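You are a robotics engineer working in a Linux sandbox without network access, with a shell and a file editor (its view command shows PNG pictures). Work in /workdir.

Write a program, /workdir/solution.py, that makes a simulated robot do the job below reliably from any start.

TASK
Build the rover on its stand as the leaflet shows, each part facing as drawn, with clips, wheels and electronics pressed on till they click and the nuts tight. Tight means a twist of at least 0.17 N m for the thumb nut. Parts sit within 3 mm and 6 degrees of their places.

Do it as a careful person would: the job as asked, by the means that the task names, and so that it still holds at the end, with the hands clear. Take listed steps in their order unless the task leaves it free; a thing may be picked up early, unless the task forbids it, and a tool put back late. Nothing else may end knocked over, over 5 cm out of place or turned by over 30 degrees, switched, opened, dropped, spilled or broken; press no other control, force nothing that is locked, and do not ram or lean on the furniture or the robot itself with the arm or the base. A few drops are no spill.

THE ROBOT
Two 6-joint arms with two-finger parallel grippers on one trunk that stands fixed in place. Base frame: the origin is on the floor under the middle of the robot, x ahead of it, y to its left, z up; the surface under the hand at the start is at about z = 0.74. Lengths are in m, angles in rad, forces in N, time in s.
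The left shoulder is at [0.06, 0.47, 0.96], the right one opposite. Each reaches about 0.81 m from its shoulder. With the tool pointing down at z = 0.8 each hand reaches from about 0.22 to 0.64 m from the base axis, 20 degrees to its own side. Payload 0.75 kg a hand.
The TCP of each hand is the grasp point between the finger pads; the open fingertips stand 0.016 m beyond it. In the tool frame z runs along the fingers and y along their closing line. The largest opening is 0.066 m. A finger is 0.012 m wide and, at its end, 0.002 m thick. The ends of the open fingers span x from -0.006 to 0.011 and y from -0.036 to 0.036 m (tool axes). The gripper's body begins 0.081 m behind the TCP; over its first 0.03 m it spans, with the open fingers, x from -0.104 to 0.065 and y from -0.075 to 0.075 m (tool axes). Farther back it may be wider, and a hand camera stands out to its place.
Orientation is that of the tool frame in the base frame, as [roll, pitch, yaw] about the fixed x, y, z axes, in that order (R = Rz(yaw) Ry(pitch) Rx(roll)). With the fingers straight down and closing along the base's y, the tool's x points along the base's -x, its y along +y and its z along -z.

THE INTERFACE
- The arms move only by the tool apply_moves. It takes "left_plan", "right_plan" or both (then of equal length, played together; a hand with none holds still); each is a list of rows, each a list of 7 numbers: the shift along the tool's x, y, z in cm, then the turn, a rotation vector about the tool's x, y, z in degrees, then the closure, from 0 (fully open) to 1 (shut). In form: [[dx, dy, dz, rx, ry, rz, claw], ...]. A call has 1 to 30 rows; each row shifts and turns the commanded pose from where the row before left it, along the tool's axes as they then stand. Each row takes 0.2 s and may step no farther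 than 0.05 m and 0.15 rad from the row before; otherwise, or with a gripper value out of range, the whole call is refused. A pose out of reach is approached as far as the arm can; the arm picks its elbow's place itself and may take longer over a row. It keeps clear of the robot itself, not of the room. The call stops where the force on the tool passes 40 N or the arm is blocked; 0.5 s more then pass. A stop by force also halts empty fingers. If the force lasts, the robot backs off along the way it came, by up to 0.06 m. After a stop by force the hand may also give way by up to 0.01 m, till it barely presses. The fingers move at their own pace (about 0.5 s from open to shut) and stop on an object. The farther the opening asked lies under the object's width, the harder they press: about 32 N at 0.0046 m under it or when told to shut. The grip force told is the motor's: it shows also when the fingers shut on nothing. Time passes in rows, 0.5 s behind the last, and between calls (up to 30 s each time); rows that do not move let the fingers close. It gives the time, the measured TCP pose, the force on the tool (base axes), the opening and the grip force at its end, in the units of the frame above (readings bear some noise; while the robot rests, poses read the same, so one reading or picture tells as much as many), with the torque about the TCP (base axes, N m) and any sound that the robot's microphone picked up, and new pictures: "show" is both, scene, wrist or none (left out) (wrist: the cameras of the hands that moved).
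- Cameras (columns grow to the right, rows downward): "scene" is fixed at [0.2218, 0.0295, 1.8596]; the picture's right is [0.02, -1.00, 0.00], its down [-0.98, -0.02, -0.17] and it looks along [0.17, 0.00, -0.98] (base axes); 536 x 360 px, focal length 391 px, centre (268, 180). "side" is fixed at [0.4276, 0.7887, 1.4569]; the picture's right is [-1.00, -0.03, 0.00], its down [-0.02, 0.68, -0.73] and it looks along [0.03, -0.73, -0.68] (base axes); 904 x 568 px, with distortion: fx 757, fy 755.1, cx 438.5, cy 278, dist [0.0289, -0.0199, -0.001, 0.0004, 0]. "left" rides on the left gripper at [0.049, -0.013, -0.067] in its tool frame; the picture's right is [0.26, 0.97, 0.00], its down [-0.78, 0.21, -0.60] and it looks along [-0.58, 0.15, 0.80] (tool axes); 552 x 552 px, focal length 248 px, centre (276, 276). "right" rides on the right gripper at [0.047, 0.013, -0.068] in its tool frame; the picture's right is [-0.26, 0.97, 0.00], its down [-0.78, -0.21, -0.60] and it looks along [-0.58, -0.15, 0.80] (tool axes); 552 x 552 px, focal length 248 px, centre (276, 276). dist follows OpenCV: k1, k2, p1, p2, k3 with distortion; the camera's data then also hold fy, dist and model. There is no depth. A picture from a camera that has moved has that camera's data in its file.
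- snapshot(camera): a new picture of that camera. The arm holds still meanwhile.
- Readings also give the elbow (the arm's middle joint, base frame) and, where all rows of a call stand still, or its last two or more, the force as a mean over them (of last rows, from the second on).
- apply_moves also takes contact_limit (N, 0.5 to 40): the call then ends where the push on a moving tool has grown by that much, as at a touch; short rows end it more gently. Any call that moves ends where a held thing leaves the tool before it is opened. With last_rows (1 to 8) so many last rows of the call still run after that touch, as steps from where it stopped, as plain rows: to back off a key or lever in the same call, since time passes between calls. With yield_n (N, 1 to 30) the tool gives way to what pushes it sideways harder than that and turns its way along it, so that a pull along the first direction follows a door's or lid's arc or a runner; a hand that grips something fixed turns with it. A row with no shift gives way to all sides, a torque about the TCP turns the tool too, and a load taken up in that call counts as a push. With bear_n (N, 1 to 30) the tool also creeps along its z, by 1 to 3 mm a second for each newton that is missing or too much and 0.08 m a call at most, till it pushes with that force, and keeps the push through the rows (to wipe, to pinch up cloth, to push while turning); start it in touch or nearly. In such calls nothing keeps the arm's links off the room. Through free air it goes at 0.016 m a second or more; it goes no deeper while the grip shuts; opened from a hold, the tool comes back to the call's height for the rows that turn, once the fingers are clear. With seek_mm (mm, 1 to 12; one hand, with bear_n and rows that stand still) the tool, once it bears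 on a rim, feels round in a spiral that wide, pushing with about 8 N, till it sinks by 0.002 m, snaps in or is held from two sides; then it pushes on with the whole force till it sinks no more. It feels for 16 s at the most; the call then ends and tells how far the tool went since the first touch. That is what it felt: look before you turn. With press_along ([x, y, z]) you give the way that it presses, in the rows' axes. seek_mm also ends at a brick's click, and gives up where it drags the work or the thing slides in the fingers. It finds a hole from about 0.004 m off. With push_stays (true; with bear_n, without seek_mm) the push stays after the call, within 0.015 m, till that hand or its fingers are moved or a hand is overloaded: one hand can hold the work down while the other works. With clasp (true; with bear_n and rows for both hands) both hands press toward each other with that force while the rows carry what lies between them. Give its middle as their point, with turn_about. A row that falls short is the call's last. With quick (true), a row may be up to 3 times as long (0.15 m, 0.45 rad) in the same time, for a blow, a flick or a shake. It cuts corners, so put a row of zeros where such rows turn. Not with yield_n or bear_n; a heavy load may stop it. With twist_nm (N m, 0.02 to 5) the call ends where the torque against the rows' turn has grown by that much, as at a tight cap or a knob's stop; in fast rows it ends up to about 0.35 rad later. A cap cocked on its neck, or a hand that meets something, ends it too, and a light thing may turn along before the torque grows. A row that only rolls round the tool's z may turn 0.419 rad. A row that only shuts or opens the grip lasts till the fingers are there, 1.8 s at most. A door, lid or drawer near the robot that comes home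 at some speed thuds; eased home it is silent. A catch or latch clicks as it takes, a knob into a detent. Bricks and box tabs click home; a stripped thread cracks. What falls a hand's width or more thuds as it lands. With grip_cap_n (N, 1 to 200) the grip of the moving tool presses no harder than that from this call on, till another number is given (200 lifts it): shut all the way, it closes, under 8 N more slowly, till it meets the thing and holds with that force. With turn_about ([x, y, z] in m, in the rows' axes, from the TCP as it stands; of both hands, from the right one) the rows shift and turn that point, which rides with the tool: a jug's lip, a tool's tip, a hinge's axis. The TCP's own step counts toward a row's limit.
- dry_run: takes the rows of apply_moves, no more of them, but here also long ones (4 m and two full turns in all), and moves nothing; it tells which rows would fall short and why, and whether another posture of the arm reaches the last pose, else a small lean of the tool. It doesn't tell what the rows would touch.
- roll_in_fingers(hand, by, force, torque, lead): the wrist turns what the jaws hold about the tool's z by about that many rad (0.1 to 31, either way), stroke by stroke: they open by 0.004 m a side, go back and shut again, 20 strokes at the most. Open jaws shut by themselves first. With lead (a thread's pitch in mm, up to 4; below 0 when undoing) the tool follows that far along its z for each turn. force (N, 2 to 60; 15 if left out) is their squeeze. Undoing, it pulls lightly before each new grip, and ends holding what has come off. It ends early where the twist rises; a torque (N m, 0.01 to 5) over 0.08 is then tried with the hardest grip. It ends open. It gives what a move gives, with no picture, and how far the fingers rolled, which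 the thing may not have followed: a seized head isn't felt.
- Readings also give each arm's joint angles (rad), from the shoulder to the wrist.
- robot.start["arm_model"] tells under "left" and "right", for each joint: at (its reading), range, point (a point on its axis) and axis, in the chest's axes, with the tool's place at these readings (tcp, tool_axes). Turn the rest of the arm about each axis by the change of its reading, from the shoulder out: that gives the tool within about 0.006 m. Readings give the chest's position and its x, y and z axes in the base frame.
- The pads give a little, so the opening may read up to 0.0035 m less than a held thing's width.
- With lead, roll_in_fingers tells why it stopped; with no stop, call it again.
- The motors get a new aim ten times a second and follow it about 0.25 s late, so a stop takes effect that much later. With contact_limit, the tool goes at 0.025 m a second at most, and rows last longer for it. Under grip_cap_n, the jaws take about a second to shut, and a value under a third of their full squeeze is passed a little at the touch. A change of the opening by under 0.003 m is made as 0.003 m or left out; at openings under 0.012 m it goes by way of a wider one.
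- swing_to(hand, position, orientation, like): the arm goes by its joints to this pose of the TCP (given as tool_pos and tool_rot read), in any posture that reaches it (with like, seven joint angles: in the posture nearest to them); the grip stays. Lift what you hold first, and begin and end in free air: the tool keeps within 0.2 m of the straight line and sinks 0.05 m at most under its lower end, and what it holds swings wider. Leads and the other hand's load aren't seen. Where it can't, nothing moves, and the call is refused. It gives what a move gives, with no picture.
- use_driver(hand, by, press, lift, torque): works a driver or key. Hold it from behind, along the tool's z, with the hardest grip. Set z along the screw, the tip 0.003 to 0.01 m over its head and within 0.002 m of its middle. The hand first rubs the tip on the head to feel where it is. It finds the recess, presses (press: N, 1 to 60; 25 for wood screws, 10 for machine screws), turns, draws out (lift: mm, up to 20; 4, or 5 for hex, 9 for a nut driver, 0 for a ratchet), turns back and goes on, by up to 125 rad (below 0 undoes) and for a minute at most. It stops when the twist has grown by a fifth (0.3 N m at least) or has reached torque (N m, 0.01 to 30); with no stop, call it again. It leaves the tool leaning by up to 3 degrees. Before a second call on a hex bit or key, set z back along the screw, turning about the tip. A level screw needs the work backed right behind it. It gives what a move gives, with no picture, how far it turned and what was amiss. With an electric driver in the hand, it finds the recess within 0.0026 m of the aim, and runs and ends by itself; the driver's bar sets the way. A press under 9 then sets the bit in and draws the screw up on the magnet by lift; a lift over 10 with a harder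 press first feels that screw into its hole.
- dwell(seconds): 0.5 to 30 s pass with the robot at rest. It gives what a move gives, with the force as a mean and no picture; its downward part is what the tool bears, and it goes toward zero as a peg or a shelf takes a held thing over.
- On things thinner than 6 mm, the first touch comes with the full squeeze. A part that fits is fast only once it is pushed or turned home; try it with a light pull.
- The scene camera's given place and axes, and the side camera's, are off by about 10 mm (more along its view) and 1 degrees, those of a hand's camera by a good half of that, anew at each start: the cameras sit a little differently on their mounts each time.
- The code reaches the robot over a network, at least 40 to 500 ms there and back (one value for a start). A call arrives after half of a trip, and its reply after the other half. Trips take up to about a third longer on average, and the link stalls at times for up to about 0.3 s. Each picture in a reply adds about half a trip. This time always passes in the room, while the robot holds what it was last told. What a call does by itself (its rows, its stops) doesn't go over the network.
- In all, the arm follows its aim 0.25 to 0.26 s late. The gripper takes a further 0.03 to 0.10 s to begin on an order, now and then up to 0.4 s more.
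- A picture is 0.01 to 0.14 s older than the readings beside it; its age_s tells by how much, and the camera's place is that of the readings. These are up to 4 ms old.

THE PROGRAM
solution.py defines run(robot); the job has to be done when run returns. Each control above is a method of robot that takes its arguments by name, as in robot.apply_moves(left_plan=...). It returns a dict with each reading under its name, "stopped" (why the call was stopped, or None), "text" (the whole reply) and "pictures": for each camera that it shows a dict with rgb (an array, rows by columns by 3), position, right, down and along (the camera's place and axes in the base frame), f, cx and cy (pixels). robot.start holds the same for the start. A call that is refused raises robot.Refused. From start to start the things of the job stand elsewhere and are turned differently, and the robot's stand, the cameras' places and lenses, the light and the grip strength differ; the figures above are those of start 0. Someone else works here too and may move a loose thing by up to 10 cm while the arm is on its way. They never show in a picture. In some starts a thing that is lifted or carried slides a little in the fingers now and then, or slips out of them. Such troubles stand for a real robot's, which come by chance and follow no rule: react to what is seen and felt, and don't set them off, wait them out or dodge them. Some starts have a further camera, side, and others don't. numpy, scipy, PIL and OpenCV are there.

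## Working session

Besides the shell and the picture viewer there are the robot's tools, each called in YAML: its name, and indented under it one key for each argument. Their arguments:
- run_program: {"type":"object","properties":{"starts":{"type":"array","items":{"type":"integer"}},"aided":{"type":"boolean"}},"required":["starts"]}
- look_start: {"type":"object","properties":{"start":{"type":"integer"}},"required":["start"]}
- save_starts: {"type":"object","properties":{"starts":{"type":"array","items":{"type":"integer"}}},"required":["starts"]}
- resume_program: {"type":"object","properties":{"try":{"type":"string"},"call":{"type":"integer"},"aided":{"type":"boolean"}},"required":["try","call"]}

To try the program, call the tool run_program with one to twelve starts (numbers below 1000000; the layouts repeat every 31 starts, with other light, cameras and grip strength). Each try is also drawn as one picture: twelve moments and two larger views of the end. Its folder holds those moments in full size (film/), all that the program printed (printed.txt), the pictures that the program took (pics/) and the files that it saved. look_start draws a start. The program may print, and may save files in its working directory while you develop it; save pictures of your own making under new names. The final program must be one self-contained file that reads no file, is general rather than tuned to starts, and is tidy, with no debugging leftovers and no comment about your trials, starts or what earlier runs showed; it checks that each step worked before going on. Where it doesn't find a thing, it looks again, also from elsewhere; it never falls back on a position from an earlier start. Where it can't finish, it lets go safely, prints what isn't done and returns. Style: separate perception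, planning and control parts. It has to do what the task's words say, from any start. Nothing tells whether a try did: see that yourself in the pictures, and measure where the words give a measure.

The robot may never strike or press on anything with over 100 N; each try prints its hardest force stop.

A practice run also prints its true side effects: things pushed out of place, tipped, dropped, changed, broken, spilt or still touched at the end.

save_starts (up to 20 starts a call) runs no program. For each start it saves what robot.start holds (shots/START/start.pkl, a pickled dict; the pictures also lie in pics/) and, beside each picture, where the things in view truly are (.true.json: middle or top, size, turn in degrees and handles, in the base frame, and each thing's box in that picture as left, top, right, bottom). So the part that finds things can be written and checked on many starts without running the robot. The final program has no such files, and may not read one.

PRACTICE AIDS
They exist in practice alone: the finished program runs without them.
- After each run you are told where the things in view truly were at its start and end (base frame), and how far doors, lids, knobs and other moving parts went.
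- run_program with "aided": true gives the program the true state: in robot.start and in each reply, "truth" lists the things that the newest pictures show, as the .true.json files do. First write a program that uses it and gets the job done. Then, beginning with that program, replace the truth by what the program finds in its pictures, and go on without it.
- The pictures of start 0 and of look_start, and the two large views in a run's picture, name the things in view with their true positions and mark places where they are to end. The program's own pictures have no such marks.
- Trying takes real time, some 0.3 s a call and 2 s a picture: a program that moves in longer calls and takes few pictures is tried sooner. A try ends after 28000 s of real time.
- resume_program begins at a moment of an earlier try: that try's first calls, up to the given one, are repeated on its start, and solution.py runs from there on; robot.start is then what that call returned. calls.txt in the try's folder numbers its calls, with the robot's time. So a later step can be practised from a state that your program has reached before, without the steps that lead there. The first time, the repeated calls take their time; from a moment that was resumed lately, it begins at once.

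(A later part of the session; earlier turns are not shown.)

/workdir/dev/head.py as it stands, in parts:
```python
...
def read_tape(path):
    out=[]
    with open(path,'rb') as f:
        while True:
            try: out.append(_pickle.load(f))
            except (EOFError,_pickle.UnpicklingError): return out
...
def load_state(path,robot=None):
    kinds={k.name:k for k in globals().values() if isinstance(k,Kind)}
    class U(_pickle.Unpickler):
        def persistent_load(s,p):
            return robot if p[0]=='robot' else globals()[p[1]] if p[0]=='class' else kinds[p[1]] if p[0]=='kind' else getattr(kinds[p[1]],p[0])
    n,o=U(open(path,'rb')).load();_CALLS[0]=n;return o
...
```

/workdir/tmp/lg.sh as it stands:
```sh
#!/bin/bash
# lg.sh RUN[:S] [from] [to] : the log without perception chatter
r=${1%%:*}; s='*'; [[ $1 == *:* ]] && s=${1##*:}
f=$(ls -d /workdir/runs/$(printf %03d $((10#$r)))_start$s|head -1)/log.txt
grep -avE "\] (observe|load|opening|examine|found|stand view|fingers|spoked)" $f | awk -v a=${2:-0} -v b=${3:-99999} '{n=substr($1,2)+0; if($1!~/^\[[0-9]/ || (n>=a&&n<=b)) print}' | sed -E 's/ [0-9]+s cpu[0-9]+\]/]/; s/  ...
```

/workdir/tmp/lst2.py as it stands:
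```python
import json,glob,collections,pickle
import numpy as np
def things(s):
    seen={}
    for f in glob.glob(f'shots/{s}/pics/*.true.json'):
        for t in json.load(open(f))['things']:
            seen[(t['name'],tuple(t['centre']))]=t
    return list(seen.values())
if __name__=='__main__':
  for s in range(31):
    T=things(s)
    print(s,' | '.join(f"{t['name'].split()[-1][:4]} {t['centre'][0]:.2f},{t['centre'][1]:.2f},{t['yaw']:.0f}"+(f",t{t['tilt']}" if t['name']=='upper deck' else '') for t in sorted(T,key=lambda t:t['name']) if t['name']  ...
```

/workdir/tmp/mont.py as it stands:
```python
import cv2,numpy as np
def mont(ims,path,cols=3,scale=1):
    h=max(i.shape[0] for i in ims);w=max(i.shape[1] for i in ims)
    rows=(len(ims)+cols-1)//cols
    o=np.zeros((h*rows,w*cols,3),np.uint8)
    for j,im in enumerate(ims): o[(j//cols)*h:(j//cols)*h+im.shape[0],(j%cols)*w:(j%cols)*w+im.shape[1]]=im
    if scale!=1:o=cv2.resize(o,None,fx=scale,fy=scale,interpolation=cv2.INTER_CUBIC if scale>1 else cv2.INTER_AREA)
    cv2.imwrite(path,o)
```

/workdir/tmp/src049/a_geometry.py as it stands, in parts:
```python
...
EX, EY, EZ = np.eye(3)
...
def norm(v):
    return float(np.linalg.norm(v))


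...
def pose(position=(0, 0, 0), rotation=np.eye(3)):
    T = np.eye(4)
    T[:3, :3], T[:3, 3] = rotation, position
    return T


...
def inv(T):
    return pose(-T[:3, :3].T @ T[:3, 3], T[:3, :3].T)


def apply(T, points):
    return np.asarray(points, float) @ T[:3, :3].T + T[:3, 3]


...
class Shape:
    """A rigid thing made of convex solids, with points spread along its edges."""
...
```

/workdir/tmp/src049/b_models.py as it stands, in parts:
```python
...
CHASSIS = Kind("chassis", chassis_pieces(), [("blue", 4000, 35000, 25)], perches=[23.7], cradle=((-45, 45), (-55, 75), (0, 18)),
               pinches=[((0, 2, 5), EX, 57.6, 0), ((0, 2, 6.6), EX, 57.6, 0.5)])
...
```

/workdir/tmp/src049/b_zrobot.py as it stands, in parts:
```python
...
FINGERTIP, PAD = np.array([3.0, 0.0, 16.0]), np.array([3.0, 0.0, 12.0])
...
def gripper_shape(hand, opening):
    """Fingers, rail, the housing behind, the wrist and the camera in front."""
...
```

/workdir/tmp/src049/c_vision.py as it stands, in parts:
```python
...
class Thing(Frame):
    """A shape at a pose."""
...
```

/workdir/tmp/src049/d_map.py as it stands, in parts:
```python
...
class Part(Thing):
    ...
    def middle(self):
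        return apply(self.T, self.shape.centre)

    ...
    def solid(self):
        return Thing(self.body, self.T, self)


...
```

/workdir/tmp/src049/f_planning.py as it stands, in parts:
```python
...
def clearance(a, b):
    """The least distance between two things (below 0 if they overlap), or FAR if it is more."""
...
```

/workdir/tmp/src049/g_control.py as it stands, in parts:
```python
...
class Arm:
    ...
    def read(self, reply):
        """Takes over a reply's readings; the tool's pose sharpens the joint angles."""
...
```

```bash
cd /workdir && export OMP_NUM_THREADS=1 OPENBLAS_NUM_THREADS=1 && cat dev/lib.py | head -40; cat > tmp/d30.py <<'E'
exec(open('/workdir/dev/lib.py').read())
run='/workdir/runs/049_start477'
for c in (135,136):
    T,ff,cen,hand,op,mount,things,held=load_state(f'{run}/looks/{c}.pkl')
    tool=T@inv(mount)
    print(c,hand,op,apply(tool,PAD),tool[:3,:3])
    g=gripper_shape(hand,round(op))
    for t in things:
        print(' ',t.kind.name,t.T[:3,3],round(clearance(Thing(g,tool),t.solid()),1))
    ch=[t for t in things if t.kind is CHASSIS][0]
    for k,s in enumerate(g.solids):
        print('   solid',k,round(clearance(Thing(Shape([(s.corners,'black')],2),tool),ch.solid()),1))
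    print(' in chassis frame',apply(inv(ch.T)@tool,PAD))
    if c==136:
        for d in (0,5,10,16): print(d,round(clearance(Thing(g,pose(-d*EZ)@tool),ch.solid()),1))
        for d in (5,10,15,20,24): print(-d,round(clearance(Thing(g,pose(d*EZ)@tool),ch.solid()),1))
E
python3 tmp/d30.py; grep -n "CHASSIS\b" src/b_models.py | head; sed -n 1,110p src/b_models.py
```

```text
import sys,pickle,json,os,time,glob
sys.path[:0]=['/workdir/tmp']
for f in sorted(glob.glob('/workdir/src/*.py')): exec(compile(open(f).read(),f,'exec'))
exec(compile(open('/workdir/dev/head.py').read(),'head','exec'))
from mont import mont
from lst2 import things as truth
np.set_printoptions(precision=2,suppress=True,linewidth=200)
def overlay(p,outs,sc=2,size=None,pad=25,label=''):
    uv=np.vstack([p.project(o.points()) for o in outs]+[np.zeros((0,2))])
    if not len(uv): uv=np.array([[200,200],[300,300.]])
    c=(uv.min(0)+uv.max(0))/2;half=np.ptp(uv,axis=0).max()/2+pad
    if size: sc=size/(2*half)
    M=np.array([[sc,0,-(c[0]-half)*sc],[0,sc,-(c[1]-half)*sc]])
    im=cv2.warpAffine(p.rgb[...,::-1].copy(),M,(int(2*half*sc+.5),)*2,flags=cv2.INTER_CUBIC)
    for o in outs:
        if not len(o.index):continue
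        t=o.misses(0.9)[1]
        for q,tt in zip(p.project(o.points())@M[:,:2].T+M[:,2],t):
            cv2.circle(im,tuple((q*16).astype(int)),10,(0,255,0) if tt>0.3 else (0,0,255),-1,cv2.LINE_AA,4)
    cv2.putText(im,'%s %s'%(label,' '.join('%.2f'%o.quality() for o in outs[:4])),(5,20),0,0.6,(0,255,255),2)
    return im
def start(s): return pickle.load(open(f'/workdir/shots/{s}/start.pkl','rb'))
135 right 30.0 [394.41 -10.57 790.05] [[ 0.85  0.17  0.49]
 [ 0.15 -0.98  0.08]
 [ 0.5   0.   -0.87]]
  stand [476.88  51.96 740.1 ] 30.0
  clip [450.38 157.96 747.77] 30.0
  chassis [477.17  51.87 783.85] 2.4
  battery [439.82  51.98 784.4 ] 22.2
  motor [504.49  90.14 794.79] 30.0
  motor [398.65  -9.52 750.97] 18.5
   solid 0 2.2
   solid 1 19.0
   solid 2 17.5
   solid 3 30.0
   solid 4 30.0
   solid 5 30.0
   solid 6 30.0
   solid 7 30.0
 in chassis frame [ 62.93 -82.41   6.01]
136 right 30.0 [388.4   -6.49 767.26] [[ 0.85  0.19  0.49]
 [ 0.16 -0.98  0.09]
 [ 0.5   0.   -0.87]]
  stand [476.88  51.96 740.1 ] 30.0
  spacer [369.2   99.89 760.7 ] 30.0
  thumb nut [ 400.79 -106.24  739.9 ] 30.0
  chassis [477.17  51.87 783.85] 5.6
  battery [439.82  51.98 784.4 ] 30.0
  motor [398.65  -9.52 750.97] 1.5
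   solid 0 5.1
   solid 1 18.1
   solid 2 21.1
   solid 3 30.0
   solid 4 30.0
   solid 5 30.0
   solid 6 30.0
   solid 7 17.0
 in chassis frame [ 58.86 -88.4  -16.78]
0 5.6
5 7.2
10 7.5
16 8.9
-5 4.0
-10 2.4
-15 1.6
-20 2.2
-24 5.0
204:CHASSIS = Kind("chassis", chassis_pieces(), [("blue", 4000, 35000, 25)], perches=[23.7], cradle=((-45, 45), (-55, 75), (0, 18)),
236:KIT = {CHASSIS: 1, DECK: 1, WHEEL: 2, BATTERY: 1, MOTOR: 2, BOARD: 1, CLIP: 2, BEACON: 1, SENSOR: 1, NUT: 4, SPACER: 4}
257:        [Seat(CHASSIS, STAND, pose((0, 0, STAND_HEIGHT + PLATE)), 13, [(0, 2.5, -PLATE), (0, 62.5, -PLATE)])],
258:        [Seat(BATTERY, CHASSIS, pose((0, -37.5, 0)), 8.8, box((-33, 33), (-17, 17), (0,)))],
259:        [Seat(MOTOR, CHASSIS, pose((39.05 * k, 26, 11), rot((k - 1) * np.pi / 2 * EY)), 10.7,
261:        [Seat(CLIP, CHASSIS, pose((39.05 * k, 22.45, 17.6)), 22, box((-11, 11), (0,), (-17.6,)), "click", 4,
263:        [Seat(WHEEL, CHASSIS, pose((67.3 * k, 49.6, 11), rot((k - 1) * np.pi / 2 * EZ)), 11.9, [(-13, 0, 0)],
265:        [Seat(SPACER, CHASSIS, pose((*at, 21)), 62.2, [(0, 0, -21)], slack=20) for at in POSTS],
266:        [Seat(DECK, CHASSIS, pose((0, 0, 46)), 20.2, [(*at, -PLATE) for at in POSTS])],
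267:        [Seat(NUT, CHASSIS, pose((*at, 46)), 16.2, [(0, 0, 0)], "screw", 6) for at in POSTS],
# ======================================================================================
# Models of the kit. The rover's frame: x across, y to the rear, z up from the chassis plate.
# ======================================================================================

SIDES = (-1, 1)
POSTS = [(43, 73.5), (-43, 73.5), (38, -71.5), (-38, -71.5)]
STAND_HEIGHT, PLATE, LEAFLET_LEAN = 40.0, 4.0, 30 * DEG
STAND_EDGES = [((27, 0, -PLATE), EY), ((-27, 0, -PLATE), -EY), ((0, -45.5, -PLATE), EX)]
THREAD_LEAD, THREAD_TURN = 0.8 / (2 * np.pi), 38.0
FREE_TWIST, SEATED_TWIST, TIGHT_TWISTS = 0.1, 0.15, (0.3, 0.19)
CARRY_ONLY = 1.5


def mark(radius, z, at=(0, 0)):
    """The mouth of a hole in a level face."""
    return rod(radius, (z, z + 0.05), at, sides=12), "hole"


def stand_pieces():
    top = STAND_HEIGHT
    pieces = [(box((-27, 27), (-45.5, 74.5), (0, top)), "wood"), (box((-45, 45), (-35.5, 64.5), (0, 3.5)), "white")]
    pieces += [(lathe([(r, top), (r, top + 10.7), (r - 1.4, top + 13)], (0, y), sides=12), "metal")
               for r, y in ((2.4, 2.5), (3.9, 62.5))]
    return pieces + [mark(3.1, 3.5, (37 * k, y)) for k in SIDES for y in (-25.5, 54.5)]


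def chassis_pieces():
    pieces = [(slab(52.5, 83.5, 9, (-PLATE, 0)), "blue"), mark(2.3, 0, (0, 2.5)), mark(3.95, 0, (0, 62.5)),
              (rod(8, (-21, -PLATE), (0, -68)), "other")]
    for at in POSTS:
        pieces += [(rod(2.4, (0, 45.6), at, sides=12), "blue"),
                   (lathe([(2.47, 45.6), (2.47, 60.7), (1.5, 62.2)], at, sides=12), "metal")]
    for k in SIDES:
        walls = [((35.7, 38.4), (-60, -15), 8.8), ((22.1, 35.7), (-60, -57.2), 8.8), ((22.1, 35.7), (-17.8, -15), 8.8),
                 ((28.9, 49.1), (-12, -9.2), 7.8), ((28.9, 49.1), (61.2, 64), 7.8)]
        walls += [(x, y, height) for x, height in (((26.1, 28.9), 10.7), ((49.1, 52), 6.8)) for y in ((-12, 13.8), (31.2, 64))]
        pieces += [(box(k * np.array(x), y, (0, height)), "blue") for x, y, height in walls]
    return pieces


def deck_pieces():
    pieces = [(slab(52.5, 83.5, 9, (-PLATE, 0)), "white"), (box((-22, 22), (-13.5, -3.5), (18, 27.6)), "black"),
              (rod(9, (0, 8.4), (0, -37.5)), "black"), mark(4.26, 8.4, (0, -37.5)),
              (box((-10.9, 10.9), (-74.4, -64.4), (0, 9.8)), "black"),
              (box((-6.2, 6.2), (-70.7, -68.1), (9.8, 9.85)), "hole")]
    pieces += [mark(2.9, 0, at) for at in POSTS]
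    for k in SIDES:
        pieces += [(box((14 * k, 22 * k), (-13.5, -3.5), (0, 18)), "black")]
        for y in (16.5, 72.5):
            pieces += [(rod(3.5, (0, 4.8), (21 * k, y), sides=12), "metal"),
                       (lathe([(1.5, 4.8), (1.5, 9.4), (0.75, 10.9)], (21 * k, y), sides=8), "metal")]
    return pieces


def battery_pieces():
    return [(slab(35, 19, 4.3, (0, 20.4)), "green"), (box((-25, 25), (-13, 13), (20.4, 20.6)), "white")]


def motor_pieces():
    return [(box((-9.6, 9.6), (-12.8, 34.5), (-11, 11)), "yellow"), (rod(10.1, (-31.2, -12.8), axis="y"), "metal"),
            (rod(10.1, (-35, -31.2), axis="y"), "black"),
            (lathe([(2.56, 9.6), (2.56, 26), (1.6, 27.1)], (23.6, 0), "x", 12), "white")]


def clip_pieces():
    depth = (-7.6, 7.6)
    legs = [(np.vstack([box((9.9 * k, 13.3 * k), depth, (-15.2, 4.4)), box((11.1 * k, 13.3 * k), depth, (-17.6,))]), "red")
            for k in SIDES]
    return legs + [(box((-13.3, 13.3), depth, (4.4, 8.4)), "red"), (box((-6, 6), depth, (8.4, 18)), "red")]


def wheel_pieces():
    """The axle lies along x; the spoked side faces +x."""
    return [(lathe([(30.35, -12.9), (32.5, -9.3), (32.5, 9.3), (30.35, 12.9)], axis="x", sides=32), "black"),
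            (rod(24.3, (-13, 13), axis="x", sides=24), "yellow"), (rod(3, (-13.05, -13), axis="x"), "hole")]


def spacer_pieces():
    return [(rod(6, (-21, 21)), "metal"), mark(3.2, 21), mark(3.2, -21.05)]


def nut_pieces():
    return [(rod(12, (4, 13), sides=24), "brass"), (rod(7, (0, 4)), "brass"), mark(2.75, 13), mark(2.75, -0.05)]


def board_pieces():
    pieces = [(slab(26.7, 34, 3.3, (0, 1.6)), "green"), (box((-7.1, 7.1), (19.9, 34), (1.6, 12)), "white"),
              (box((-6.9, 6.9), (-8.9, 4.9), (1.6, 2.8)), "hole")]
    for k in SIDES:
        pieces += [(box((21.5 * k, 26.6 * k), (-22, 22), (1.6, 10.1)), "black")]
        pieces += [mark(1.9, 1.6, (21 * k, y)) for y in (-28, 28)]
    return pieces


def sensor_pieces():
    blade = np.vstack([box((-6, 6), (-1.1, 1.1), (0, -6.5)), box((-5.3, 5.3), (-0.4, 0.4), (-8,))])
    pieces = [(box((-22.5, 22.5), (-0.8, 0.6), (5, 26)), "blue"), (box((-14, 14), (0.6, 1.9), (10, 21)), "black"),
              (box((-8, 8), (-2.1, 2.1), (0, 5)), "black"), (blade, "brass")]
    return pieces + [(rod(8, (-13, -0.8), (12.8 * k, 15.5), "y"), "metal") for k in SIDES]


def beacon_pieces():
    return [(rod(10.75, (0, 9)), "black"), (lathe([(10.35, 9), (10.35, 21), (8.2, 26)]), "orange"),
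            (lathe([(2.6, -8), (3.7, -7), (3.7, 0)], sides=12), "black")]


def leaflet_pieces():
    sheet = box((0, 1.5), (-210, 210), (0, 297)) @ rot(LEAFLET_LEAN * EY).T
    return [(sheet, "white")]
```

```bash
cd /workdir && for s in 475 476; do echo == $s; grep -aE "STOPPED|TROUBLE|HEARD" runs/049_start$s/log.txt | grep -av "torque grew" | cut -c1-200; done
```

```text
== 475
[285 647s cpu72] TROUBLE the clip does not go home in its seat
[315 722s cpu80] STOPPED right stopped in row 6 (right hand): the force on the tool passed its limit at 40 N (the readings are from after the stop); the commanded pose is now the measured one
[330 754s cpu81] STOPPED right stopped in row 8 (right hand): the force on the tool passed its limit at 40 N (the readings are from after the stop); the commanded pose is now the measured one
[332 758s cpu81] TROUBLE the clip does not go home in its seat
[492 1057s cpu99] TROUBLE the clip does not go home in its seat
[519 1127s cpu107] HEARD snap
[573 1259s cpu117] HEARD snap
[605 1328s cpu120] HEARD snap
[637 1401s cpu122] HEARD snap
[754 1662s cpu134] HEARD thud
[754 1662s cpu134] STOPPED right stopped in row 10 (right hand): the held thing left the tool; the commanded pose is now the measured one
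[754 1662s cpu134] TROUBLE the arm was stopped on its way
[799 1773s cpu150] TROUBLE the thumb nut is not where it was
[1461 3244s cpu184] HEARD snap
[1481 3290s cpu187] HEARD snap
[1547 3491s cpu253] HEARD snap
== 476
[172 595s cpu150] STOPPED left stopped in row 8 (left hand): the force on the tool passed its limit at 40 N (the readings are from after the stop); the commanded pose is now the measured one
[172 595s cpu150] TROUBLE the arm was stopped
[353 972s cpu189] HEARD snap
[395 1087s cpu200] HEARD snap
[428 1165s cpu203] HEARD snap, pop
[429 1166s cpu203] HEARD snap
[459 1237s cpu206] HEARD snap
[587 1536s cpu224] TROUBLE the open fingers meet something
[597 1560s cpu225] TROUBLE the upper deck has shifted in the fingers
[1227 3007s cpu258] HEARD snap
[1268 3102s cpu263] HEARD snap
[1334 3273s cpu284] HEARD snap
```

```bash
cd /workdir && tmp/lg.sh 049:476 160 185 | cut -c1-200; rm -f tmp/a.png; python3 tmp/lk.py 049:476 $(ls runs/049_start476/looks | sed 's/.pkl//' | sort -n | awk '$1>=166&&$1<=176' | paste -sd,) "(0,0,552,552,0.7,3)"
```

```text
[164] plan upper deck 7.0 | l w44 [300. 48. 781.] tilt 12 | l w44 [420. 170. 744.] tilt 10 | l w44 [420. 170. 744.] tilt 25 | l w44 [427. -47. 829.] tilt 25 
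[166] pinpoint upper deck 0.77 0.5
[170] reached [-0.53 -0.54 0.31]
[171] settle 0.63 [-0.08 0.27 0.18 0.13 0.07 0.26] pinch at [ 2.55 0.15 11.52]
[172] STOPPED left stopped in row 8 (left hand): the force on the tool passed its limit at 40 N (the readings are from after the stop); the commanded pose is now the measured one
[172] TROUBLE the arm was stopped
[174] plan upper deck 6.5 | l w44 [395. 145. 744.] tilt 10 | l w44 [395. 145. 744.] tilt 25 | l w44 [427. -47. 829.] tilt 25 
[181] pinpoint upper deck 0.78 14.4
[181] checkpoint 1
[181] plan upper deck 6.7 | l w44 [400. 139. 757.] tilt 8 | l w44 [420. 170. 744.] tilt 10 | l w44 [420. 170. 744.] tilt 25 | l w44 [427. -47. 829.] tilt 25 
[183] pinpoint upper deck 0.78 0.6
```

View /workdir/tmp/a.png

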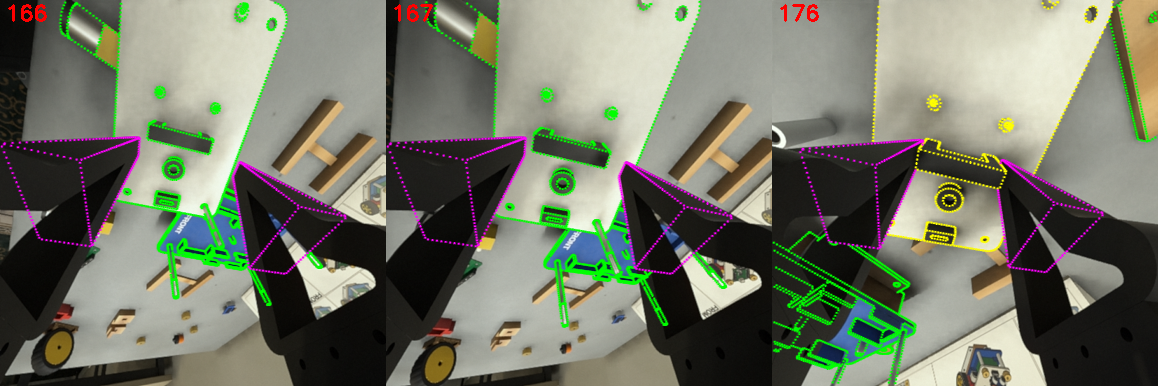

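```bash
cd /workdir && export OMP_NUM_THREADS=1 OPENBLAS_NUM_THREADS=1 && cat > tmp/d31.py <<'E'
exec(open('/workdir/dev/lib.py').read())
run='/workdir/runs/049_start'+sys.argv[1];hand=sys.argv[2];a,b=int(sys.argv[3]),int(sys.argv[4])
for t in read_tape(run+'/tape.pkl'):
    if a<=t[0]<=b:
        r=t[3]
        print(t[0],t[1],len(t[2].get(hand+'_plan',[])),np.array(r[hand+'_tool_pos'])*1000,r[hand+'_ft_force'],r.get(hand+'_mean force'),r[hand+'_width'],np.array(r[hand+'_joint angles']),np.array(r[hand+'_elbow'])*1000 if len(sys.argv)>5 else '')
E
python3 tmp/d31.py 476 left 165 175 e; python3 - <<'E'
exec(open('/workdir/dev/lib.py').read())
st=load_state('/workdir/runs/049_start476/'+sorted([f for f in os.listdir('/workdir/runs/049_start476') if f.startswith('state')],key=lambda f:abs(int(f[5:-4])-164))[0])
for p in st.world.parts:
    if norm(p.middle()[:2]-[330,48])<200: print(p.kind.name,p.T[:3,3],p.T[:3,1],p.T[:3,2])
print([c.T[:3,3] for c in st.world.clutter])
E
```

```text
165 apply_moves 2 [375.9 189.  839.5] [-4.3, 2.2, 0.1] [-3.27, 2.25, 0.27] 0.055 [0.63 0.52 0.   1.61 0.23 1.2  0.46] [ 223.1  352.  1189.9]
166 apply_moves 17 [293.4  35.3 856.1] [1.5, -2.5, 3.5] [0.92, -2.25, 3.71] 0.055 [ 1.16  0.63  0.    1.34 -0.21  1.23 -0.1 ] [ 150.1  263.8 1168.2]
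167 apply_moves 8 [294.4  34.7 832.5] [0.5, -2.9, 4.1] [1.22, -2.53, 3.99] 0.055 [ 1.16  0.67  0.    1.36 -0.21  1.17 -0.09] [ 154.   258.1 1158.9]
168 apply_moves 4 [294.6  35.7 825.8] [0.4, -3.0, 2.8] [0.85, -2.5, 4.01] 0.055 [ 1.15  0.67  0.    1.37 -0.21  1.16 -0.09] [ 155.   256.1 1157. ]
169 apply_moves 4 [294.8  35.6 819.3] [1.4, -0.9, 3.3] [0.56, -1.55, 3.81] 0.055 [ 1.15  0.69  0.    1.37 -0.21  1.14 -0.09] [ 156.1  254.  1154.1]
170 apply_moves 4 [295.3  36.1 814.6] [-0.1, 0.1, 4.0] [0.42, -0.74, 3.12] 0.055 [ 1.15  0.69  0.    1.37 -0.22  1.14 -0.09] [ 155.9  253.1 1152. ]
171 apply_moves 2 [294.9  36.  814.3] [-1.0, 4.3, 4.6] [-0.82, 2.15, 3.79] 0.0435 [ 1.16  0.69  0.    1.37 -0.22  1.14 -0.09] [ 155.9  252.2 1152.1]
172 apply_moves 13 [297.3  42.4 824.9] [-4.1, 8.7, -0.5] None 0.0437 [ 1.15  0.62  0.    1.47 -0.25  1.04 -0.1 ] [ 150.9  266.9 1169.9]
173 apply_moves 2 [297.6  42.3 825.6] [0.7, -1.0, -2.1] None 0.0435 [ 1.15  0.62  0.    1.47 -0.24  1.04 -0.1 ] [ 150.9  266.9 1169.9]
174 apply_moves 2 [297.6  42.2 825.6] [0.2, -1.7, -1.4] [0.39, -1.14, -1.27] 0.0435 [ 1.15  0.62  0.    1.47 -0.24  1.04 -0.1 ] [ 150.9  266.9 1169.9]
175 swing_to 0 [297.4  41.4 825.6] [3.5, -9.0, -0.8] None 0.0435 [ 1.15  0.62  0.    1.47 -0.24  1.04 -0.1 ] [ 150.9  266.9 1169.9]
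stand [427.   -47.74 739.73] [ 1.    0.01 -0.  ] [0. 0. 1.]
motor [ 253.04 -104.65  750.97] [ 1.    0.03 -0.  ] [0. 0. 1.]
motor [241.69  64.5  751.38] [ 1.   -0.03 -0.  ] [-0.  0. -1.]
battery [271.66 153.14 740.81] [ 0.98  0.18 -0.01] [0.01 0.   1.  ]
spacer [320.64   2.19 760.98] [-0.17  0.99  0.  ] [ 0. -0.  1.]
spacer [335.92  71.57 760.95] [-0.13  0.99 -0.  ] [0. 0. 1.]
upper deck [356.95 187.19 761.11] [-0.32  0.95 -0.06] [-0.23 -0.02  0.97]
chassis [427.37 -47.31 783.65] [ 1.    0.01 -0.  ] [0. 0. 1.]
[array([0., 0., 0.]), array([ 285.33, -428.76,  740.  ]), array([291.1 , 324.31, 740.  ])]
```

```bash
cd /workdir && tmp/lg.sh 049:476 100 165 | cut -c1-200; grep -a "found upper" runs/049_start476/log.txt; sed -n 172,173p runs/049_start476/calls.txt; python3 - <<'E'
exec(open('/workdir/dev/lib.py').read())
for t in read_tape('/workdir/runs/049_start476/tape.pkl'):
    if t[0]==172: print(t[3]['text'][:900]); print(t[2])
E
```

```text
[112] checkpoint 0
[116] plan upper deck 12.8 | l w10 [ 433. -149. 755.] tilt 44 | l w10 [350. 190. 744.] tilt 35 | l w10 [350. 190. 744.] tilt 20 | l w10 [427. -48. 830.] tilt 20 
[118] pinpoint upper deck 0.85 1.0
[122] reached [-0.3 0.04 0.04]
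[123] settle 0.18 [ 3.08 1.26 2.58 10.43 2.41 -8.27] pinch at [ 3.44 0.1 13.25]
[125] SLIP [ 3.22 0.59 0.37 -1.66 3.28 -0.01] 0.18 0.76 70 323
[126] SLIP [-2.14 -1.87 -0.46 4.16 -5.03 1.52] 0.14 0.77 60 311
[131] pinpoint upper deck 0.59 16.9
[131] checkpoint 0
[131] plan chassis 4.2 | l w58 [483. 101. 763.] tilt 25 | l w58 [427. -48. 784.] tilt 25 
[136] pinpoint chassis 0.66 7.2
[140] reached [-0.78 0.08 -0.25]
[141] settle 0.6 [ 0.18 0.11 0.17 -0. -0.13 -0.01] pinch at [ 2.32 0.08 11.95]
[147] before [ 0.06 -0.47 -10.84] [0.05 0.06 0.11]
[148] probe [-0. 0. 0.] 0.0 [ 0.1 -0.37 -8.36] [8.33 8.4 ] [-8.01 14.91 1.33]
[149] advance [-0.17 -0.07 -0.43] [0.28 0.59] [-0.31 -1. 3.08]
[149] seated [-0.17 -0.07 -0.43]
[152] misfit chassis 1 0.65 [ 0.23 0.19 -0.22 0.23 0.11 0. ]
[152] checkpoint 1
[164] plan upper deck 7.0 | l w44 [300. 48. 781.] tilt 12 | l w44 [420. 170. 744.] tilt 10 | l w44 [420. 170. 744.] tilt 25 | l w44 [427. -47. 829.] tilt 25 
[44 145s cpu22] found upper deck 0.7 [ 432.38 -146.92  766.54]
[164 549s cpu143] found upper deck 0.63 [297.36  49.41 792.88]
[231 715s cpu161] found upper deck 0.7 [427.59 167.69 768.64]
[361 999s cpu192] found upper deck 0.65 [427.77 167.72 768.52]
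[522 1381s cpu215] found upper deck 0.69 [427.62 167.51 768.52]
[575 1503s cpu222] found upper deck 0.69 [427.61 167.57 768.58]
172 595.0 s apply_moves
173 596.0 s apply_moves
time_s: 595.0
left_tool_pos: [0.2973, 0.0424, 0.8249]
left_tool_rot: [2.931, -0.023, 1.767]
left_ft_force: [-4.1, 8.7, -0.5]
left_torque: [-0.23, -0.16, -0.12]
left_width: 0.0437
left_gripper_force: 33.1
left_joint angles: [1.15, 0.62, 0.0, 1.473, -0.246, 1.037, -0.105]
left_elbow: [0.1509, 0.2669, 1.1699]
right_tool_pos: [0.2567, -0.5442, 1.017]
right_tool_rot: [-3.126, 0.026, 2.791]
right_ft_force: [0.0, 0.0, -0.7]
right_torque: [-0.01, 0.0, -0.01]
right_width: 0.066
right_gripper_force: 0.0
right_joint angles: [-0.346, -0.506, 0.0, 2.192, -0.017, 1.429, 0.007]
right_elbow: [-0.0282, -0.4378, 1.2512]
left joints allow a turn about the tool's z of: [2.967, -3.142]
chest position: [-0.0001, 0.0002, 0.9599]
chest axes: [[1.0, 0.0001, -0.0001], [-0.0001, 1.0, 0.0001], [0.0001, -0.0001, 1.0]]
stops so far: 1, the hardest at 40 N
stopped in row 8 (left hand): the force on the tool passed its
{'left_plan': [[0.08, 0.23, -1.36, -0.29, -1.52, -0.32, 1.0], [0.35, -0.1, -0.0, -0.0, 0.03, 0.01, 1.0], [0.35, -0.1, -0.0, -0.01, 0.03, 0.0, 1.0], [0.36, -0.11, -0.0, 0.0, 0.02, 0.01, 1.0], [0.35, -0.1, -0.0, -0.0, 0.03, 0.01, 1.0], [0.35, -0.11, 0.0, -0.0, 0.03, 0.0, 1.0], [0.36, -0.1, 0.0, -0.01, 0.03, 0.01, 1.0], [0.35, -0.11, 0.0, -0.0, 0.03, 0.0, 1.0], [0.35, -0.1, 0.0, -0.0, 0.04, 0.01, 1.0], [0.36, -0.1, 0.0, -0.01, 0.03, 0.01, 1.0], [0.35, -0.11, 0.0, -0.0, 0.03, 0.0, 1.0], [0.0, 0.0, 0.0, -0.0, -0.0, 0.0, 1.0], [0.0, 0.0, 0.0, -0.0, -0.0, 0.0, 1.0]]}
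```

```bash
cd /workdir && tmp/lg.sh 049:475 236 335 | cut -c1-170 | head -90
```

```text
[239] before [ 1.35 0.56 -24.48] [ 0.03 -0.12 0.15]
[240] probe [-1.79 -0.18 -0.01] 0.0 [ 0.17 -0.01 -23.77] [23.73 23.81] [-3.51 -4.35 10.37]
[245] before [ 1.35 1.9 -24.08] [ 0.29 -0.05 -0.08]
[246] probe [-1.34 -1.2 -0. ] 0.0 [ -0.34 0.88 -23.27] [23.25 23.28] [-4.68 -4.08 11.73]
[251] before [ 1.41 2.67 -23.04] [ 0.35 -0.14 0.19]
[252] probe [-0.38 -1.76 -0. ] -0.0 [ -0.97 0.01 -19.25] [19.33 19.17] [-0.03 1.73 5.48]
[253] advance [-0.65 0.47 -6.6 ] [6.53 6.67] [ -6.8 -10.57 3.43]
[254] advance [-1.09 -0.75 -5.7 ] [5.69 5.7 ] [-12.2 -14.87 14.28]
[259] before [ -0.9 1.48 -23.95] [-0.08 0.12 0.01]
[260] probe [ 0.72 -1.65 0. ] 0.0 [ -1.9 0.18 -20.09] [20.18 19.97] [0.83 1.83 5.31]
[265] before [ -2.09 1.61 -23.03] [ 0.25 0.05 -0.04]
[266] probe [ 1.55 -0.91 0.01] 0.0 [ -1.78 1.03 -16.44] [16.41 16.45] [-1.51 -2.79 3.4 ]
[267] advance [ -3.66 -0.76 -13.63] [13.59 13.64] [-3.91 -3.88 10.08]
[268] advance [ -4.59 -1.15 -13.58] [13.54 13.58] [-10.03 -15.19 13.97]
[273] before [ -0.73 1.14 -20.83] [ 0.31 -0.46 0.17]
[274] probe [1.79 0.18 0.01] -0.0 [ -1.22 -0.63 -15.68] [15.71 15.65] [-0.88 -1.91 3.57]
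[275] advance [ -3.98 -1.22 -13.59] [13.56 13.59] [ -7.03 -10.5 11.97]
[276] advance [ -4.8 -1.66 -13.53] [13.49 13.53] [-11.02 -16.25 14.78]
[281] before [ -1.98 -2.79 -28.6 ] [-0.24 0.49 -0.06]
[282] probe [1.34 1.2 0. ] 0.0 [ -3.79 -4.82 -28.05] [28.14 27.92] [-4.28 -1.58 16.29]
[285] TROUBLE the clip does not go home in its seat
[286] plan clip 7.9 | r w27 [ 250. -115. 758.] tilt 45 | r w15 [ 250. -115. 758.] tilt 10 | r w15 [451. -10. 801.] tilt 10 
[288] SLIP [-1.58 0.37 3.57 0.16 -1.34 0.44] 0.42 0.68 36 58
[293] pinpoint clip 0.78 1.0
[293] checkpoint 4
[293] plan clip 10.0 | l w27 [471. 46. 748.] tilt 15 | l w27 [300. 45. 748.] tilt 15 | l w27 [300. 45. 748.] tilt 45 | l w27 [451. -10. 801.] tilt 45 
[293] plan clip 4.2 | r w15 [ 249. -114. 758.] tilt 10 | r w15 [451. -10. 801.] tilt 10 
[295] pinpoint clip 0.75 0.6
[299] reached [-0.25 -0.16 0.25]
[300] settle 0.57 [ 0.26 0.37 0.23 -0.6 0.11 0.47] pinch at [ 2.7 0.01 11.8 ]
[306] before [ -0.19 -0.53 -24.61] [-0.06 -0.04 0.26]
[307] probe [0. 0. 0.] 0.0 [ 0.76 0.99 -11.7 ] [11.68 11.73] [-1.48 -0.88 2.06]
[308] advance [-1.03 -0.97 -4.08] [4.2 3.95] [ 7.91 8.74 10.62]
[309] advance [-1.39 -1.98 -3.84] [3.99 3.68] [ 1.48 0.54 10.18]
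[310] push 6 [-6.82 -7.91 4.62] [-0.25 -0.94 0.44]
[311] push 9 [-4.03 -5.17 5.66] [-0.11 -0.8 0.55]
[312] push 12 [-10.27 -11.87 5.25] [ 0. -0.64 0.53]
[313] push 16 [-12.14 -13.01 3.39] [-0.65 -0.94 0.56]
[314] push 20 [-3.93 -4.44 4.81] [-0.1 -1.03 0.33]
[315] STOPPED right stopped in row 6 (right hand): the force on the tool passed its limit at 40 N (the readings are from after the stop); the commanded pose is now the me
[315] push 25 [-5. -5.1 0.5] [-1.45 -1.45 -0.78]
[320] before [ 0.15 -0.55 -23.89] [ 0.11 -0.01 -0.04]
[321] probe [0. 0. 0.] 0.0 [ -1.26 -0.84 -17.23] [17.29 17.16] [3.14 3.47 3.68]
[322] advance [-1.79 -0.61 -9.64] [9.61 9.65] [ -9.43 -10.18 3.26]
[323] advance [-1.87 -0.64 -3.92] [3.92 3.91] [-11.12 -12.28 7.58]
[324] advance [-1.83 -0.62 -3.89] [3.88 3.88] [-13.93 -14.64 7.07]
[325] push 6 [4.03 4.54 4.91] [-0.23 -0.24 -0.14]
[326] push 9 [5.67 5.92 6.14] [-0.34 -0.19 -0.3 ]
[327] push 12 [1.49 1.02 2.36] [-0.44 -0.23 0.16]
[328] push 16 [-0.8 -0.43 3.76] [-0.52 -0.53 0.05]
[329] push 20 [-6.97 -7.46 5.38] [-0.17 -0.47 -0.08]
[330] STOPPED right stopped in row 8 (right hand): the force on the tool passed its limit at 40 N (the readings are from after the stop); the commanded pose is now the me
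[330] push 25 [-0.5 -0.7 2.7] [-1.93 -0.4 -1.7 ]
[332] TROUBLE the clip does not go home in its seat
[334] plan clip 6.4 | r w16 [255. 25. 758.] tilt 9 | l w27 [255. 25. 758.] tilt 15 | l w27 [451. -10. 801.] tilt 15 
```

```bash
cd /workdir && tmp/lg.sh 049:475 196 238 | cut -c1-170 | head -40; rm -f tmp/a.png; python3 tmp/lk.py 049:475 240,254,268,282,309,324 "(96,40,456,400,1.2,3)"
```

```text
[197] before [ 1.22 0.01 -25. ] [-0.01 -0.05 -0.14]
[198] probe [-0.86 -0.27 -0. ] -0.0 [ -0.68 -0.62 -23.98] [23.92 24.04] [-4.8 -4.2 12.61]
[203] before [ -0.49 0.5 -25.13] [-0.02 -0. 0.1 ]
[204] probe [-0.19 -0.88 -0. ] 0.0 [ -3.04 -0.42 -24.49] [24.46 24.5 ] [-3. -3.52 10.15]
[209] before [ -0.26 0.91 -24.66] [ 0.08 0.02 -0.08]
[210] probe [ 0.67 -0.61 0. ] 0.0 [ -3.1 -0.45 -23.63] [23.58 23.66] [ -8.04 -10.81 12.07]
[215] before [ -1.78 -0.44 -26.25] [-0.07 0.51 -0.07]
[216] probe [0.86 0.27 0. ] -0.0 [ -2.14 -0.48 -23.48] [23.45 23.49] [ -6.66 -12.2 13.32]
[221] before [ -0.75 -2.32 -26.65] [ 0.08 0.19 -0.2 ]
[222] probe [0.38 1.76 0. ] 0.0 [ -2.29 -2.79 -25.23] [25.16 25.29] [ -8.19 -11.15 14.18]
[227] before [ -1.26 -0.78 -25.33] [-0.04 -0.11 0.16]
[228] probe [-0.72 1.65 -0. ] 0.0 [ -2.6 -1.26 -23.99] [23.93 24.02] [-5.17 -7.38 11.4 ]
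[233] before [ 1.95 -0.01 -24.51] [-0.04 0.16 0.15]
[234] probe [-1.55 0.91 -0.01] -0.0 [ 0.73 -0.73 -23.16] [23.12 23.21] [-10.13 -15.57 12.86]
```

View /workdir/tmp/a.png

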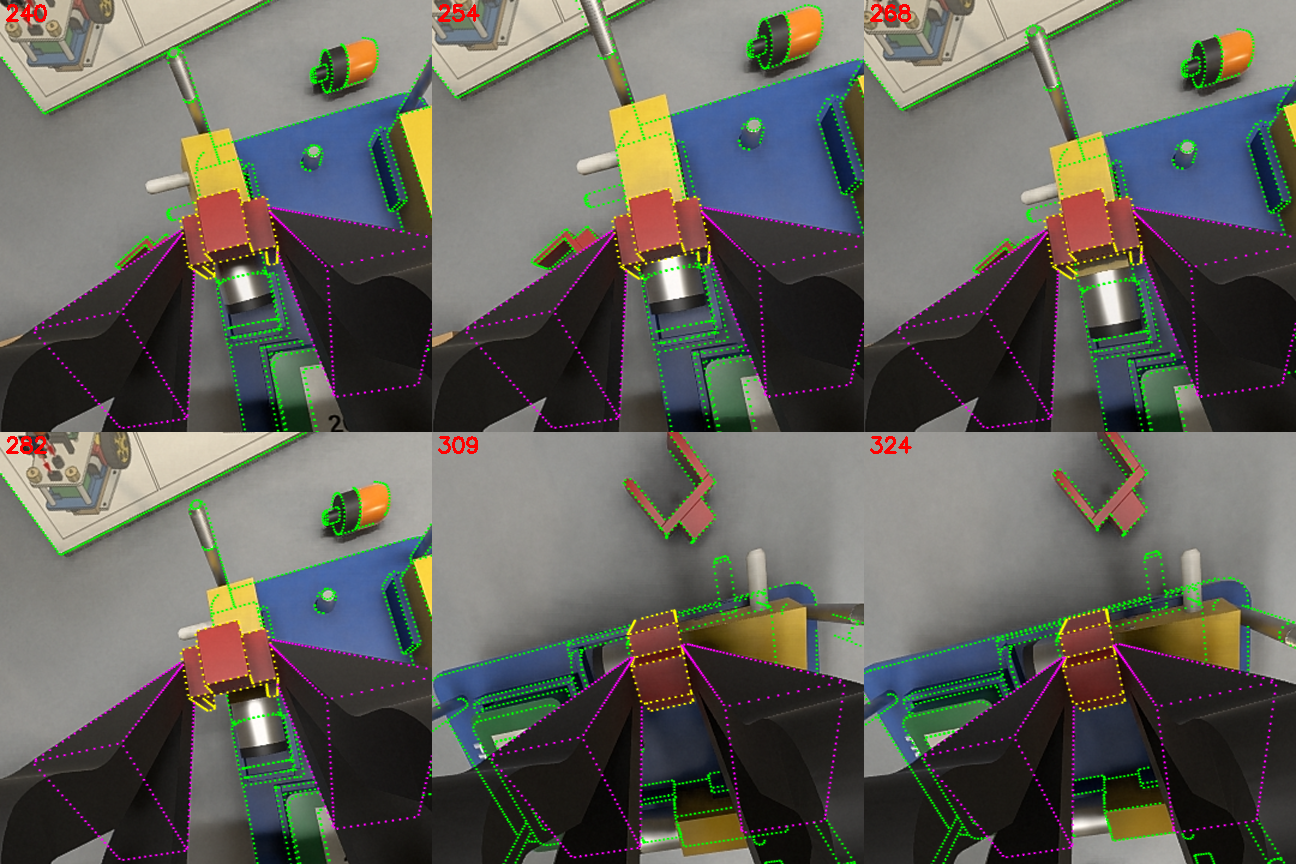

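```bash
cd /workdir && tmp/lg.sh 049:475 148 197 | cut -c1-170 | grep -vE "reached|settle|pinpoint" | head -50; grep -aE "^\[(17[0-9]|18[0-9]|19[0-9]) .*observe" runs/049_start475/log.txt | sed -E 's/ [0-9]+s cpu[0-9]+\]/]/; s/ local.*//' | cut -c1-210 | tail -14
```

```text
[148] tipped 0.2 0.6
[148] probe [0. 0. 0.] 0.0 [ -3.2 -3.43 -10.6 ] [10.06 11.11] [ 1.1 0.87 14.14]
[153] before [ -0.34 -0.39 -12.8 ] [-0.31 0.36 0.03]
[154] tipped 0.2 0.6
[154] probe [0. 0. 0.] 0.0 [ 0.19 0.02 -0.13] [ 0.71 -0.45] [-1.18 -2.01 4.45]
[154] seated [ 0.19 0.02 -0.13]
[157] misfit motor 1 0.66 [ 0.22 0.2 -0.74 -0.58 0.31 0.07]
[157] checkpoint 4
[157] plan clip 10.0 | l w27 [471. 46. 748.] tilt 15 | l w27 [300. 45. 748.] tilt 15 | l w27 [300. 45. 748.] tilt 45 | l w27 [451. -10. 801.] tilt 45 
[157] plan clip 6.5 | r w27 [ 470. -355. 748.] tilt 45 | r w27 [451. -10. 801.] tilt 45 
[171] before [ -0.3 -0.09 -24.13] [ 0.13 -0.21 0.05]
[172] probe [0. 0. 0.] 0.0 [ -0.53 -0.69 -17.75] [17.79 17.7 ] [0.88 1.46 3.53]
[173] advance [ -3.22 -1.1 -13.82] [13.84 13.78] [-5.48 -7.42 8.94]
[174] advance [ -4.97 -1.62 -13.69] [13.67 13.67] [-10.01 -15.82 14.18]
[179] before [ 0.28 0.15 -25.04] [ 0.11 -0.02 -0.15]
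[180] probe [0. 0. 0.] 0.0 [ -1.52 -1.02 -23.6 ] [23.51 23.68] [ -7.68 -12.53 12.3 ]
[185] before [ -0.34 -0.41 -25.08] [0.18 0.2 0.04]
[186] probe [0.19 0.88 0. ] 0.0 [ -1.14 -1.29 -23.69] [23.58 23.78] [-6.19 -8.1 12.59]
[191] before [ 0.41 -0.82 -25.7 ] [ 0.2 -0.11 0.06]
[192] probe [-0.67 0.61 -0. ] 0.0 [ -1.63 -1.18 -24.22] [24.15 24.28] [-2.96 -1.9 11.2 ]
[197] before [ 1.22 0.01 -25. ] [-0.01 -0.05 -0.14]
[174] observe leafl:0.97(-1.8,-0.1,-2.6) stand:0.55(-0.1,-0.4,0.7) clip:0.86(-0.6,0.1,1.0) beaco:0.67(-1.0,0.7,0.9) *chass:0.63(-0.2,-1.2,0.4) batte:0.68(-0.3,-1.8,0.2) motor:0.64(-2.1,-1.1,0.5) motor:0.84(-0.6
[175] observe leafl:0.97(-1.2,-0.4,-2.2) stand:0.57(0.5,-0.9,1.1) beaco:0.69(-0.1,0.1,0.7) *chass:0.63(0.3,-1.2,0.7) batte:0.76(0.1,-1.4,-0.0) motor:0.63(-0.1,-0.9,0.5) motor:0.83(-0.2,0.6,2.1) low []
[177] observe leafl:0.97(-1.2,0.5,-2.8) stand:0.46(0.2,-0.2,0.2) clip:0.85(0.0,0.7,0.4) beaco:0.67(0.3,0.6,-0.3) *chass:0.64(0.2,-0.6,0.3) batte:0.76(0.0,-1.0,-0.1) motor:0.53(-0.5,-0.1,-1.1) motor:0.84(-0.4,1.
[180] observe leafl:0.97(-1.2,0.3,-3.2) stand:0.54(0.3,-0.1,0.1) clip:0.89(-0.3,0.4,0.4) beaco:0.67(-0.3,0.4,0.1) *chass:0.57(-0.2,-0.8,-0.9) batte:0.77(0.0,-1.2,-0.8) motor:0.82(-0.8,0.3,-1.6) low [('motor', 0
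[181] observe leafl:0.97(-1.2,0.0,-1.9) stand:0.50(0.2,-1.0,1.0) beaco:0.68(0.0,0.3,0.9) *chass:0.63(0.1,-1.0,0.8) batte:0.77(-0.1,-1.3,-0.0) motor:0.54(-1.6,-0.9,0.2) motor:0.84(-0.3,0.8,2.2) low []
[183] observe leafl:0.97(-1.4,-0.1,-2.3) stand:0.45(0.1,-0.8,0.6) clip:0.83(0.2,0.1,0.7) beaco:0.68(0.1,0.3,0.2) *chass:0.65(0.1,-0.9,0.5) batte:0.77(-0.4,-1.6,-0.1) motor:0.50(-1.6,-0.9,0.1) motor:0.84(-0.5,1.
[186] observe leafl:0.98(-1.1,0.3,-2.8) stand:0.50(0.5,-0.3,-0.1) clip:0.87(-0.2,0.5,1.0) beaco:0.68(0.1,0.6,0.0) *chass:0.57(-0.3,-0.7,-0.9) batte:0.76(0.0,-1.4,-0.3) motor:0.44(-1.7,-1.6,0.9) motor:0.74(-0.7,
[187] observe leafl:0.97(-1.2,-0.5,-1.9) stand:0.50(0.4,-1.3,1.3) beaco:0.70(0.6,-0.2,0.3) *chass:0.64(0.1,-1.1,0.7) batte:0.79(-0.2,-1.5,-0.1) motor:0.49(-1.6,-1.2,0.1) motor:0.84(-0.5,0.8,2.2) low []
[189] observe leafl:0.98(-1.6,-0.1,-2.2) stand:0.48(0.2,-0.4,0.5) clip:0.86(0.1,0.2,0.9) beaco:0.67(-0.0,0.5,0.4) *chass:0.62(-0.2,-0.7,0.5) batte:0.79(-0.2,-1.1,-0.0) motor:0.83(-0.5,0.9,1.5) low [('motor', 0.
[192] observe leafl:0.97(-1.0,0.2,-2.6) stand:0.52(0.6,-0.5,0.3) clip:0.85(0.1,0.5,0.5) beaco:0.68(0.2,0.5,0.2) *chass:0.63(-0.4,-0.7,-0.1) batte:0.74(-0.3,-1.4,-0.1) motor:0.82(-0.9,0.9,0.3) low [('motor', 0.2
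[193] observe leafl:0.97(-1.0,-0.0,-2.0) stand:0.55(0.4,-1.0,0.9) beaco:0.70(0.3,0.2,0.6) *chass:0.64(-0.0,-0.8,0.8) batte:0.76(-0.1,-1.5,0.2) motor:0.84(-0.4,0.9,2.1) low [('motor', 0.23)]
[195] observe leafl:0.97(-1.3,-0.3,-2.5) stand:0.45(0.3,-0.7,0.3) clip:0.87(0.3,0.1,0.7) beaco:0.67(0.2,0.0,0.1) *chass:0.61(-0.2,-0.9,0.5) batte:0.79(-0.1,-1.6,0.5) motor:0.84(-0.5,0.6,1.5) low [('motor', 0.22
[198] observe leafl:0.97(-1.5,0.4,-2.9) stand:0.52(0.1,0.1,0.3) clip:0.89(-0.4,0.7,0.6) beaco:0.69(-0.2,0.7,0.0) *chass:0.60(-0.7,-0.6,-0.1) batte:0.78(-0.8,-1.1,-0.5) motor:0.83(-1.1,1.1,0.5) low [('motor', 0.
[199] observe leafl:0.97(-1.0,-0.0,-2.1) stand:0.51(0.5,-0.9,1.2) beaco:0.70(0.1,0.3,0.9) *chass:0.61(0.0,-0.9,0.8) batte:0.77(-0.0,-1.2,0.1) motor:0.84(-0.4,0.9,2.1) low [('motor', 0.22)]
```

```bash
cd /workdir && tmp/lg.sh 049:475 486 522 | cut -c1-170 | grep -vE "reached|settle|before" | head -40
```

```text
[486] probe [1.53 0.95 0.01] 0.0 [ -2.76 -0.58 -18.22] [18.19 18.23] [ 1.8 -3.02 3.69]
[487] advance [ -2. 1.07 -10.14] [10.1 10.15] [-4.07 4.42 4.69]
[488] advance [-2.01 1.03 -6.31] [6.27 6.34] [-1.42 1.57 8.66]
[489] advance [-2.04 1.12 -6.11] [6.06 6.13] [-3.49 3.48 10.1 ]
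[492] TROUBLE the clip does not go home in its seat
[493] plan clip 7.0 | l w27 [300. 45. 758.] tilt 15 | r w27 [300. 45. 758.] tilt 10 | r w27 [451. -10. 801.] tilt 10 
[499] pinpoint clip 0.77 1.7
[499] checkpoint 4
[499] plan clip 12.9 | l w27 [471. 46. 748.] tilt 5 | l w27 [260. 145. 748.] tilt 5 | l w27 [260. 145. 748.] tilt 45 | l w27 [452. -10. 801.] tilt 45 
[499] plan clip 3.5 | r w27 [304. 46. 758.] tilt 10 | r w27 [452. -10. 801.] tilt 10 
[502] pinpoint clip 0.84 1.8
[509] SLIP [ 0.49 0.01 2.95 -0.26 -0.02 -0.3 ] 0.31 0.71 39 84
[514] probe [0. 0. 0.] 0.0 [ 0.27 -0.12 -15.35] [15.37 15.33] [1.56 2.3 3.86]
[515] advance [ 0.09 -0.69 -4.52] [4.59 4.44] [2.2 2.66 3.74]
[516] advance [-0.57 -0.56 -3.7 ] [3.71 3.69] [-10.94 -14.1 8.97]
[517] push 6 [ 8.5 10.6 7. ] [ 0.33 -0.17 0.09]
[518] push 9 [-1.77 -2.59 1.71] [-0.92 -0. -1.39]
[519] HEARD snap
[519] push 12 [-5.05 -7.12 1.51] [-1.44 -0.49 -3.32]
[519] seated [ 0.98 0.01 -0.38]
[522] misfit clip 1 0.69 [-0.12 0.2 0.38 -0.23 -0.39 -0.06]
[522] checkpoint 5
[522] plan clip 12.3 | l w27 [471. 46. 748.] tilt 15 | l w27 [300. 45. 748.] tilt 15 | l w27 [300. 45. 748.] tilt 45 | l w27 [255. 70. 758.] tilt 45 | r w27 [255. 70. 758
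```

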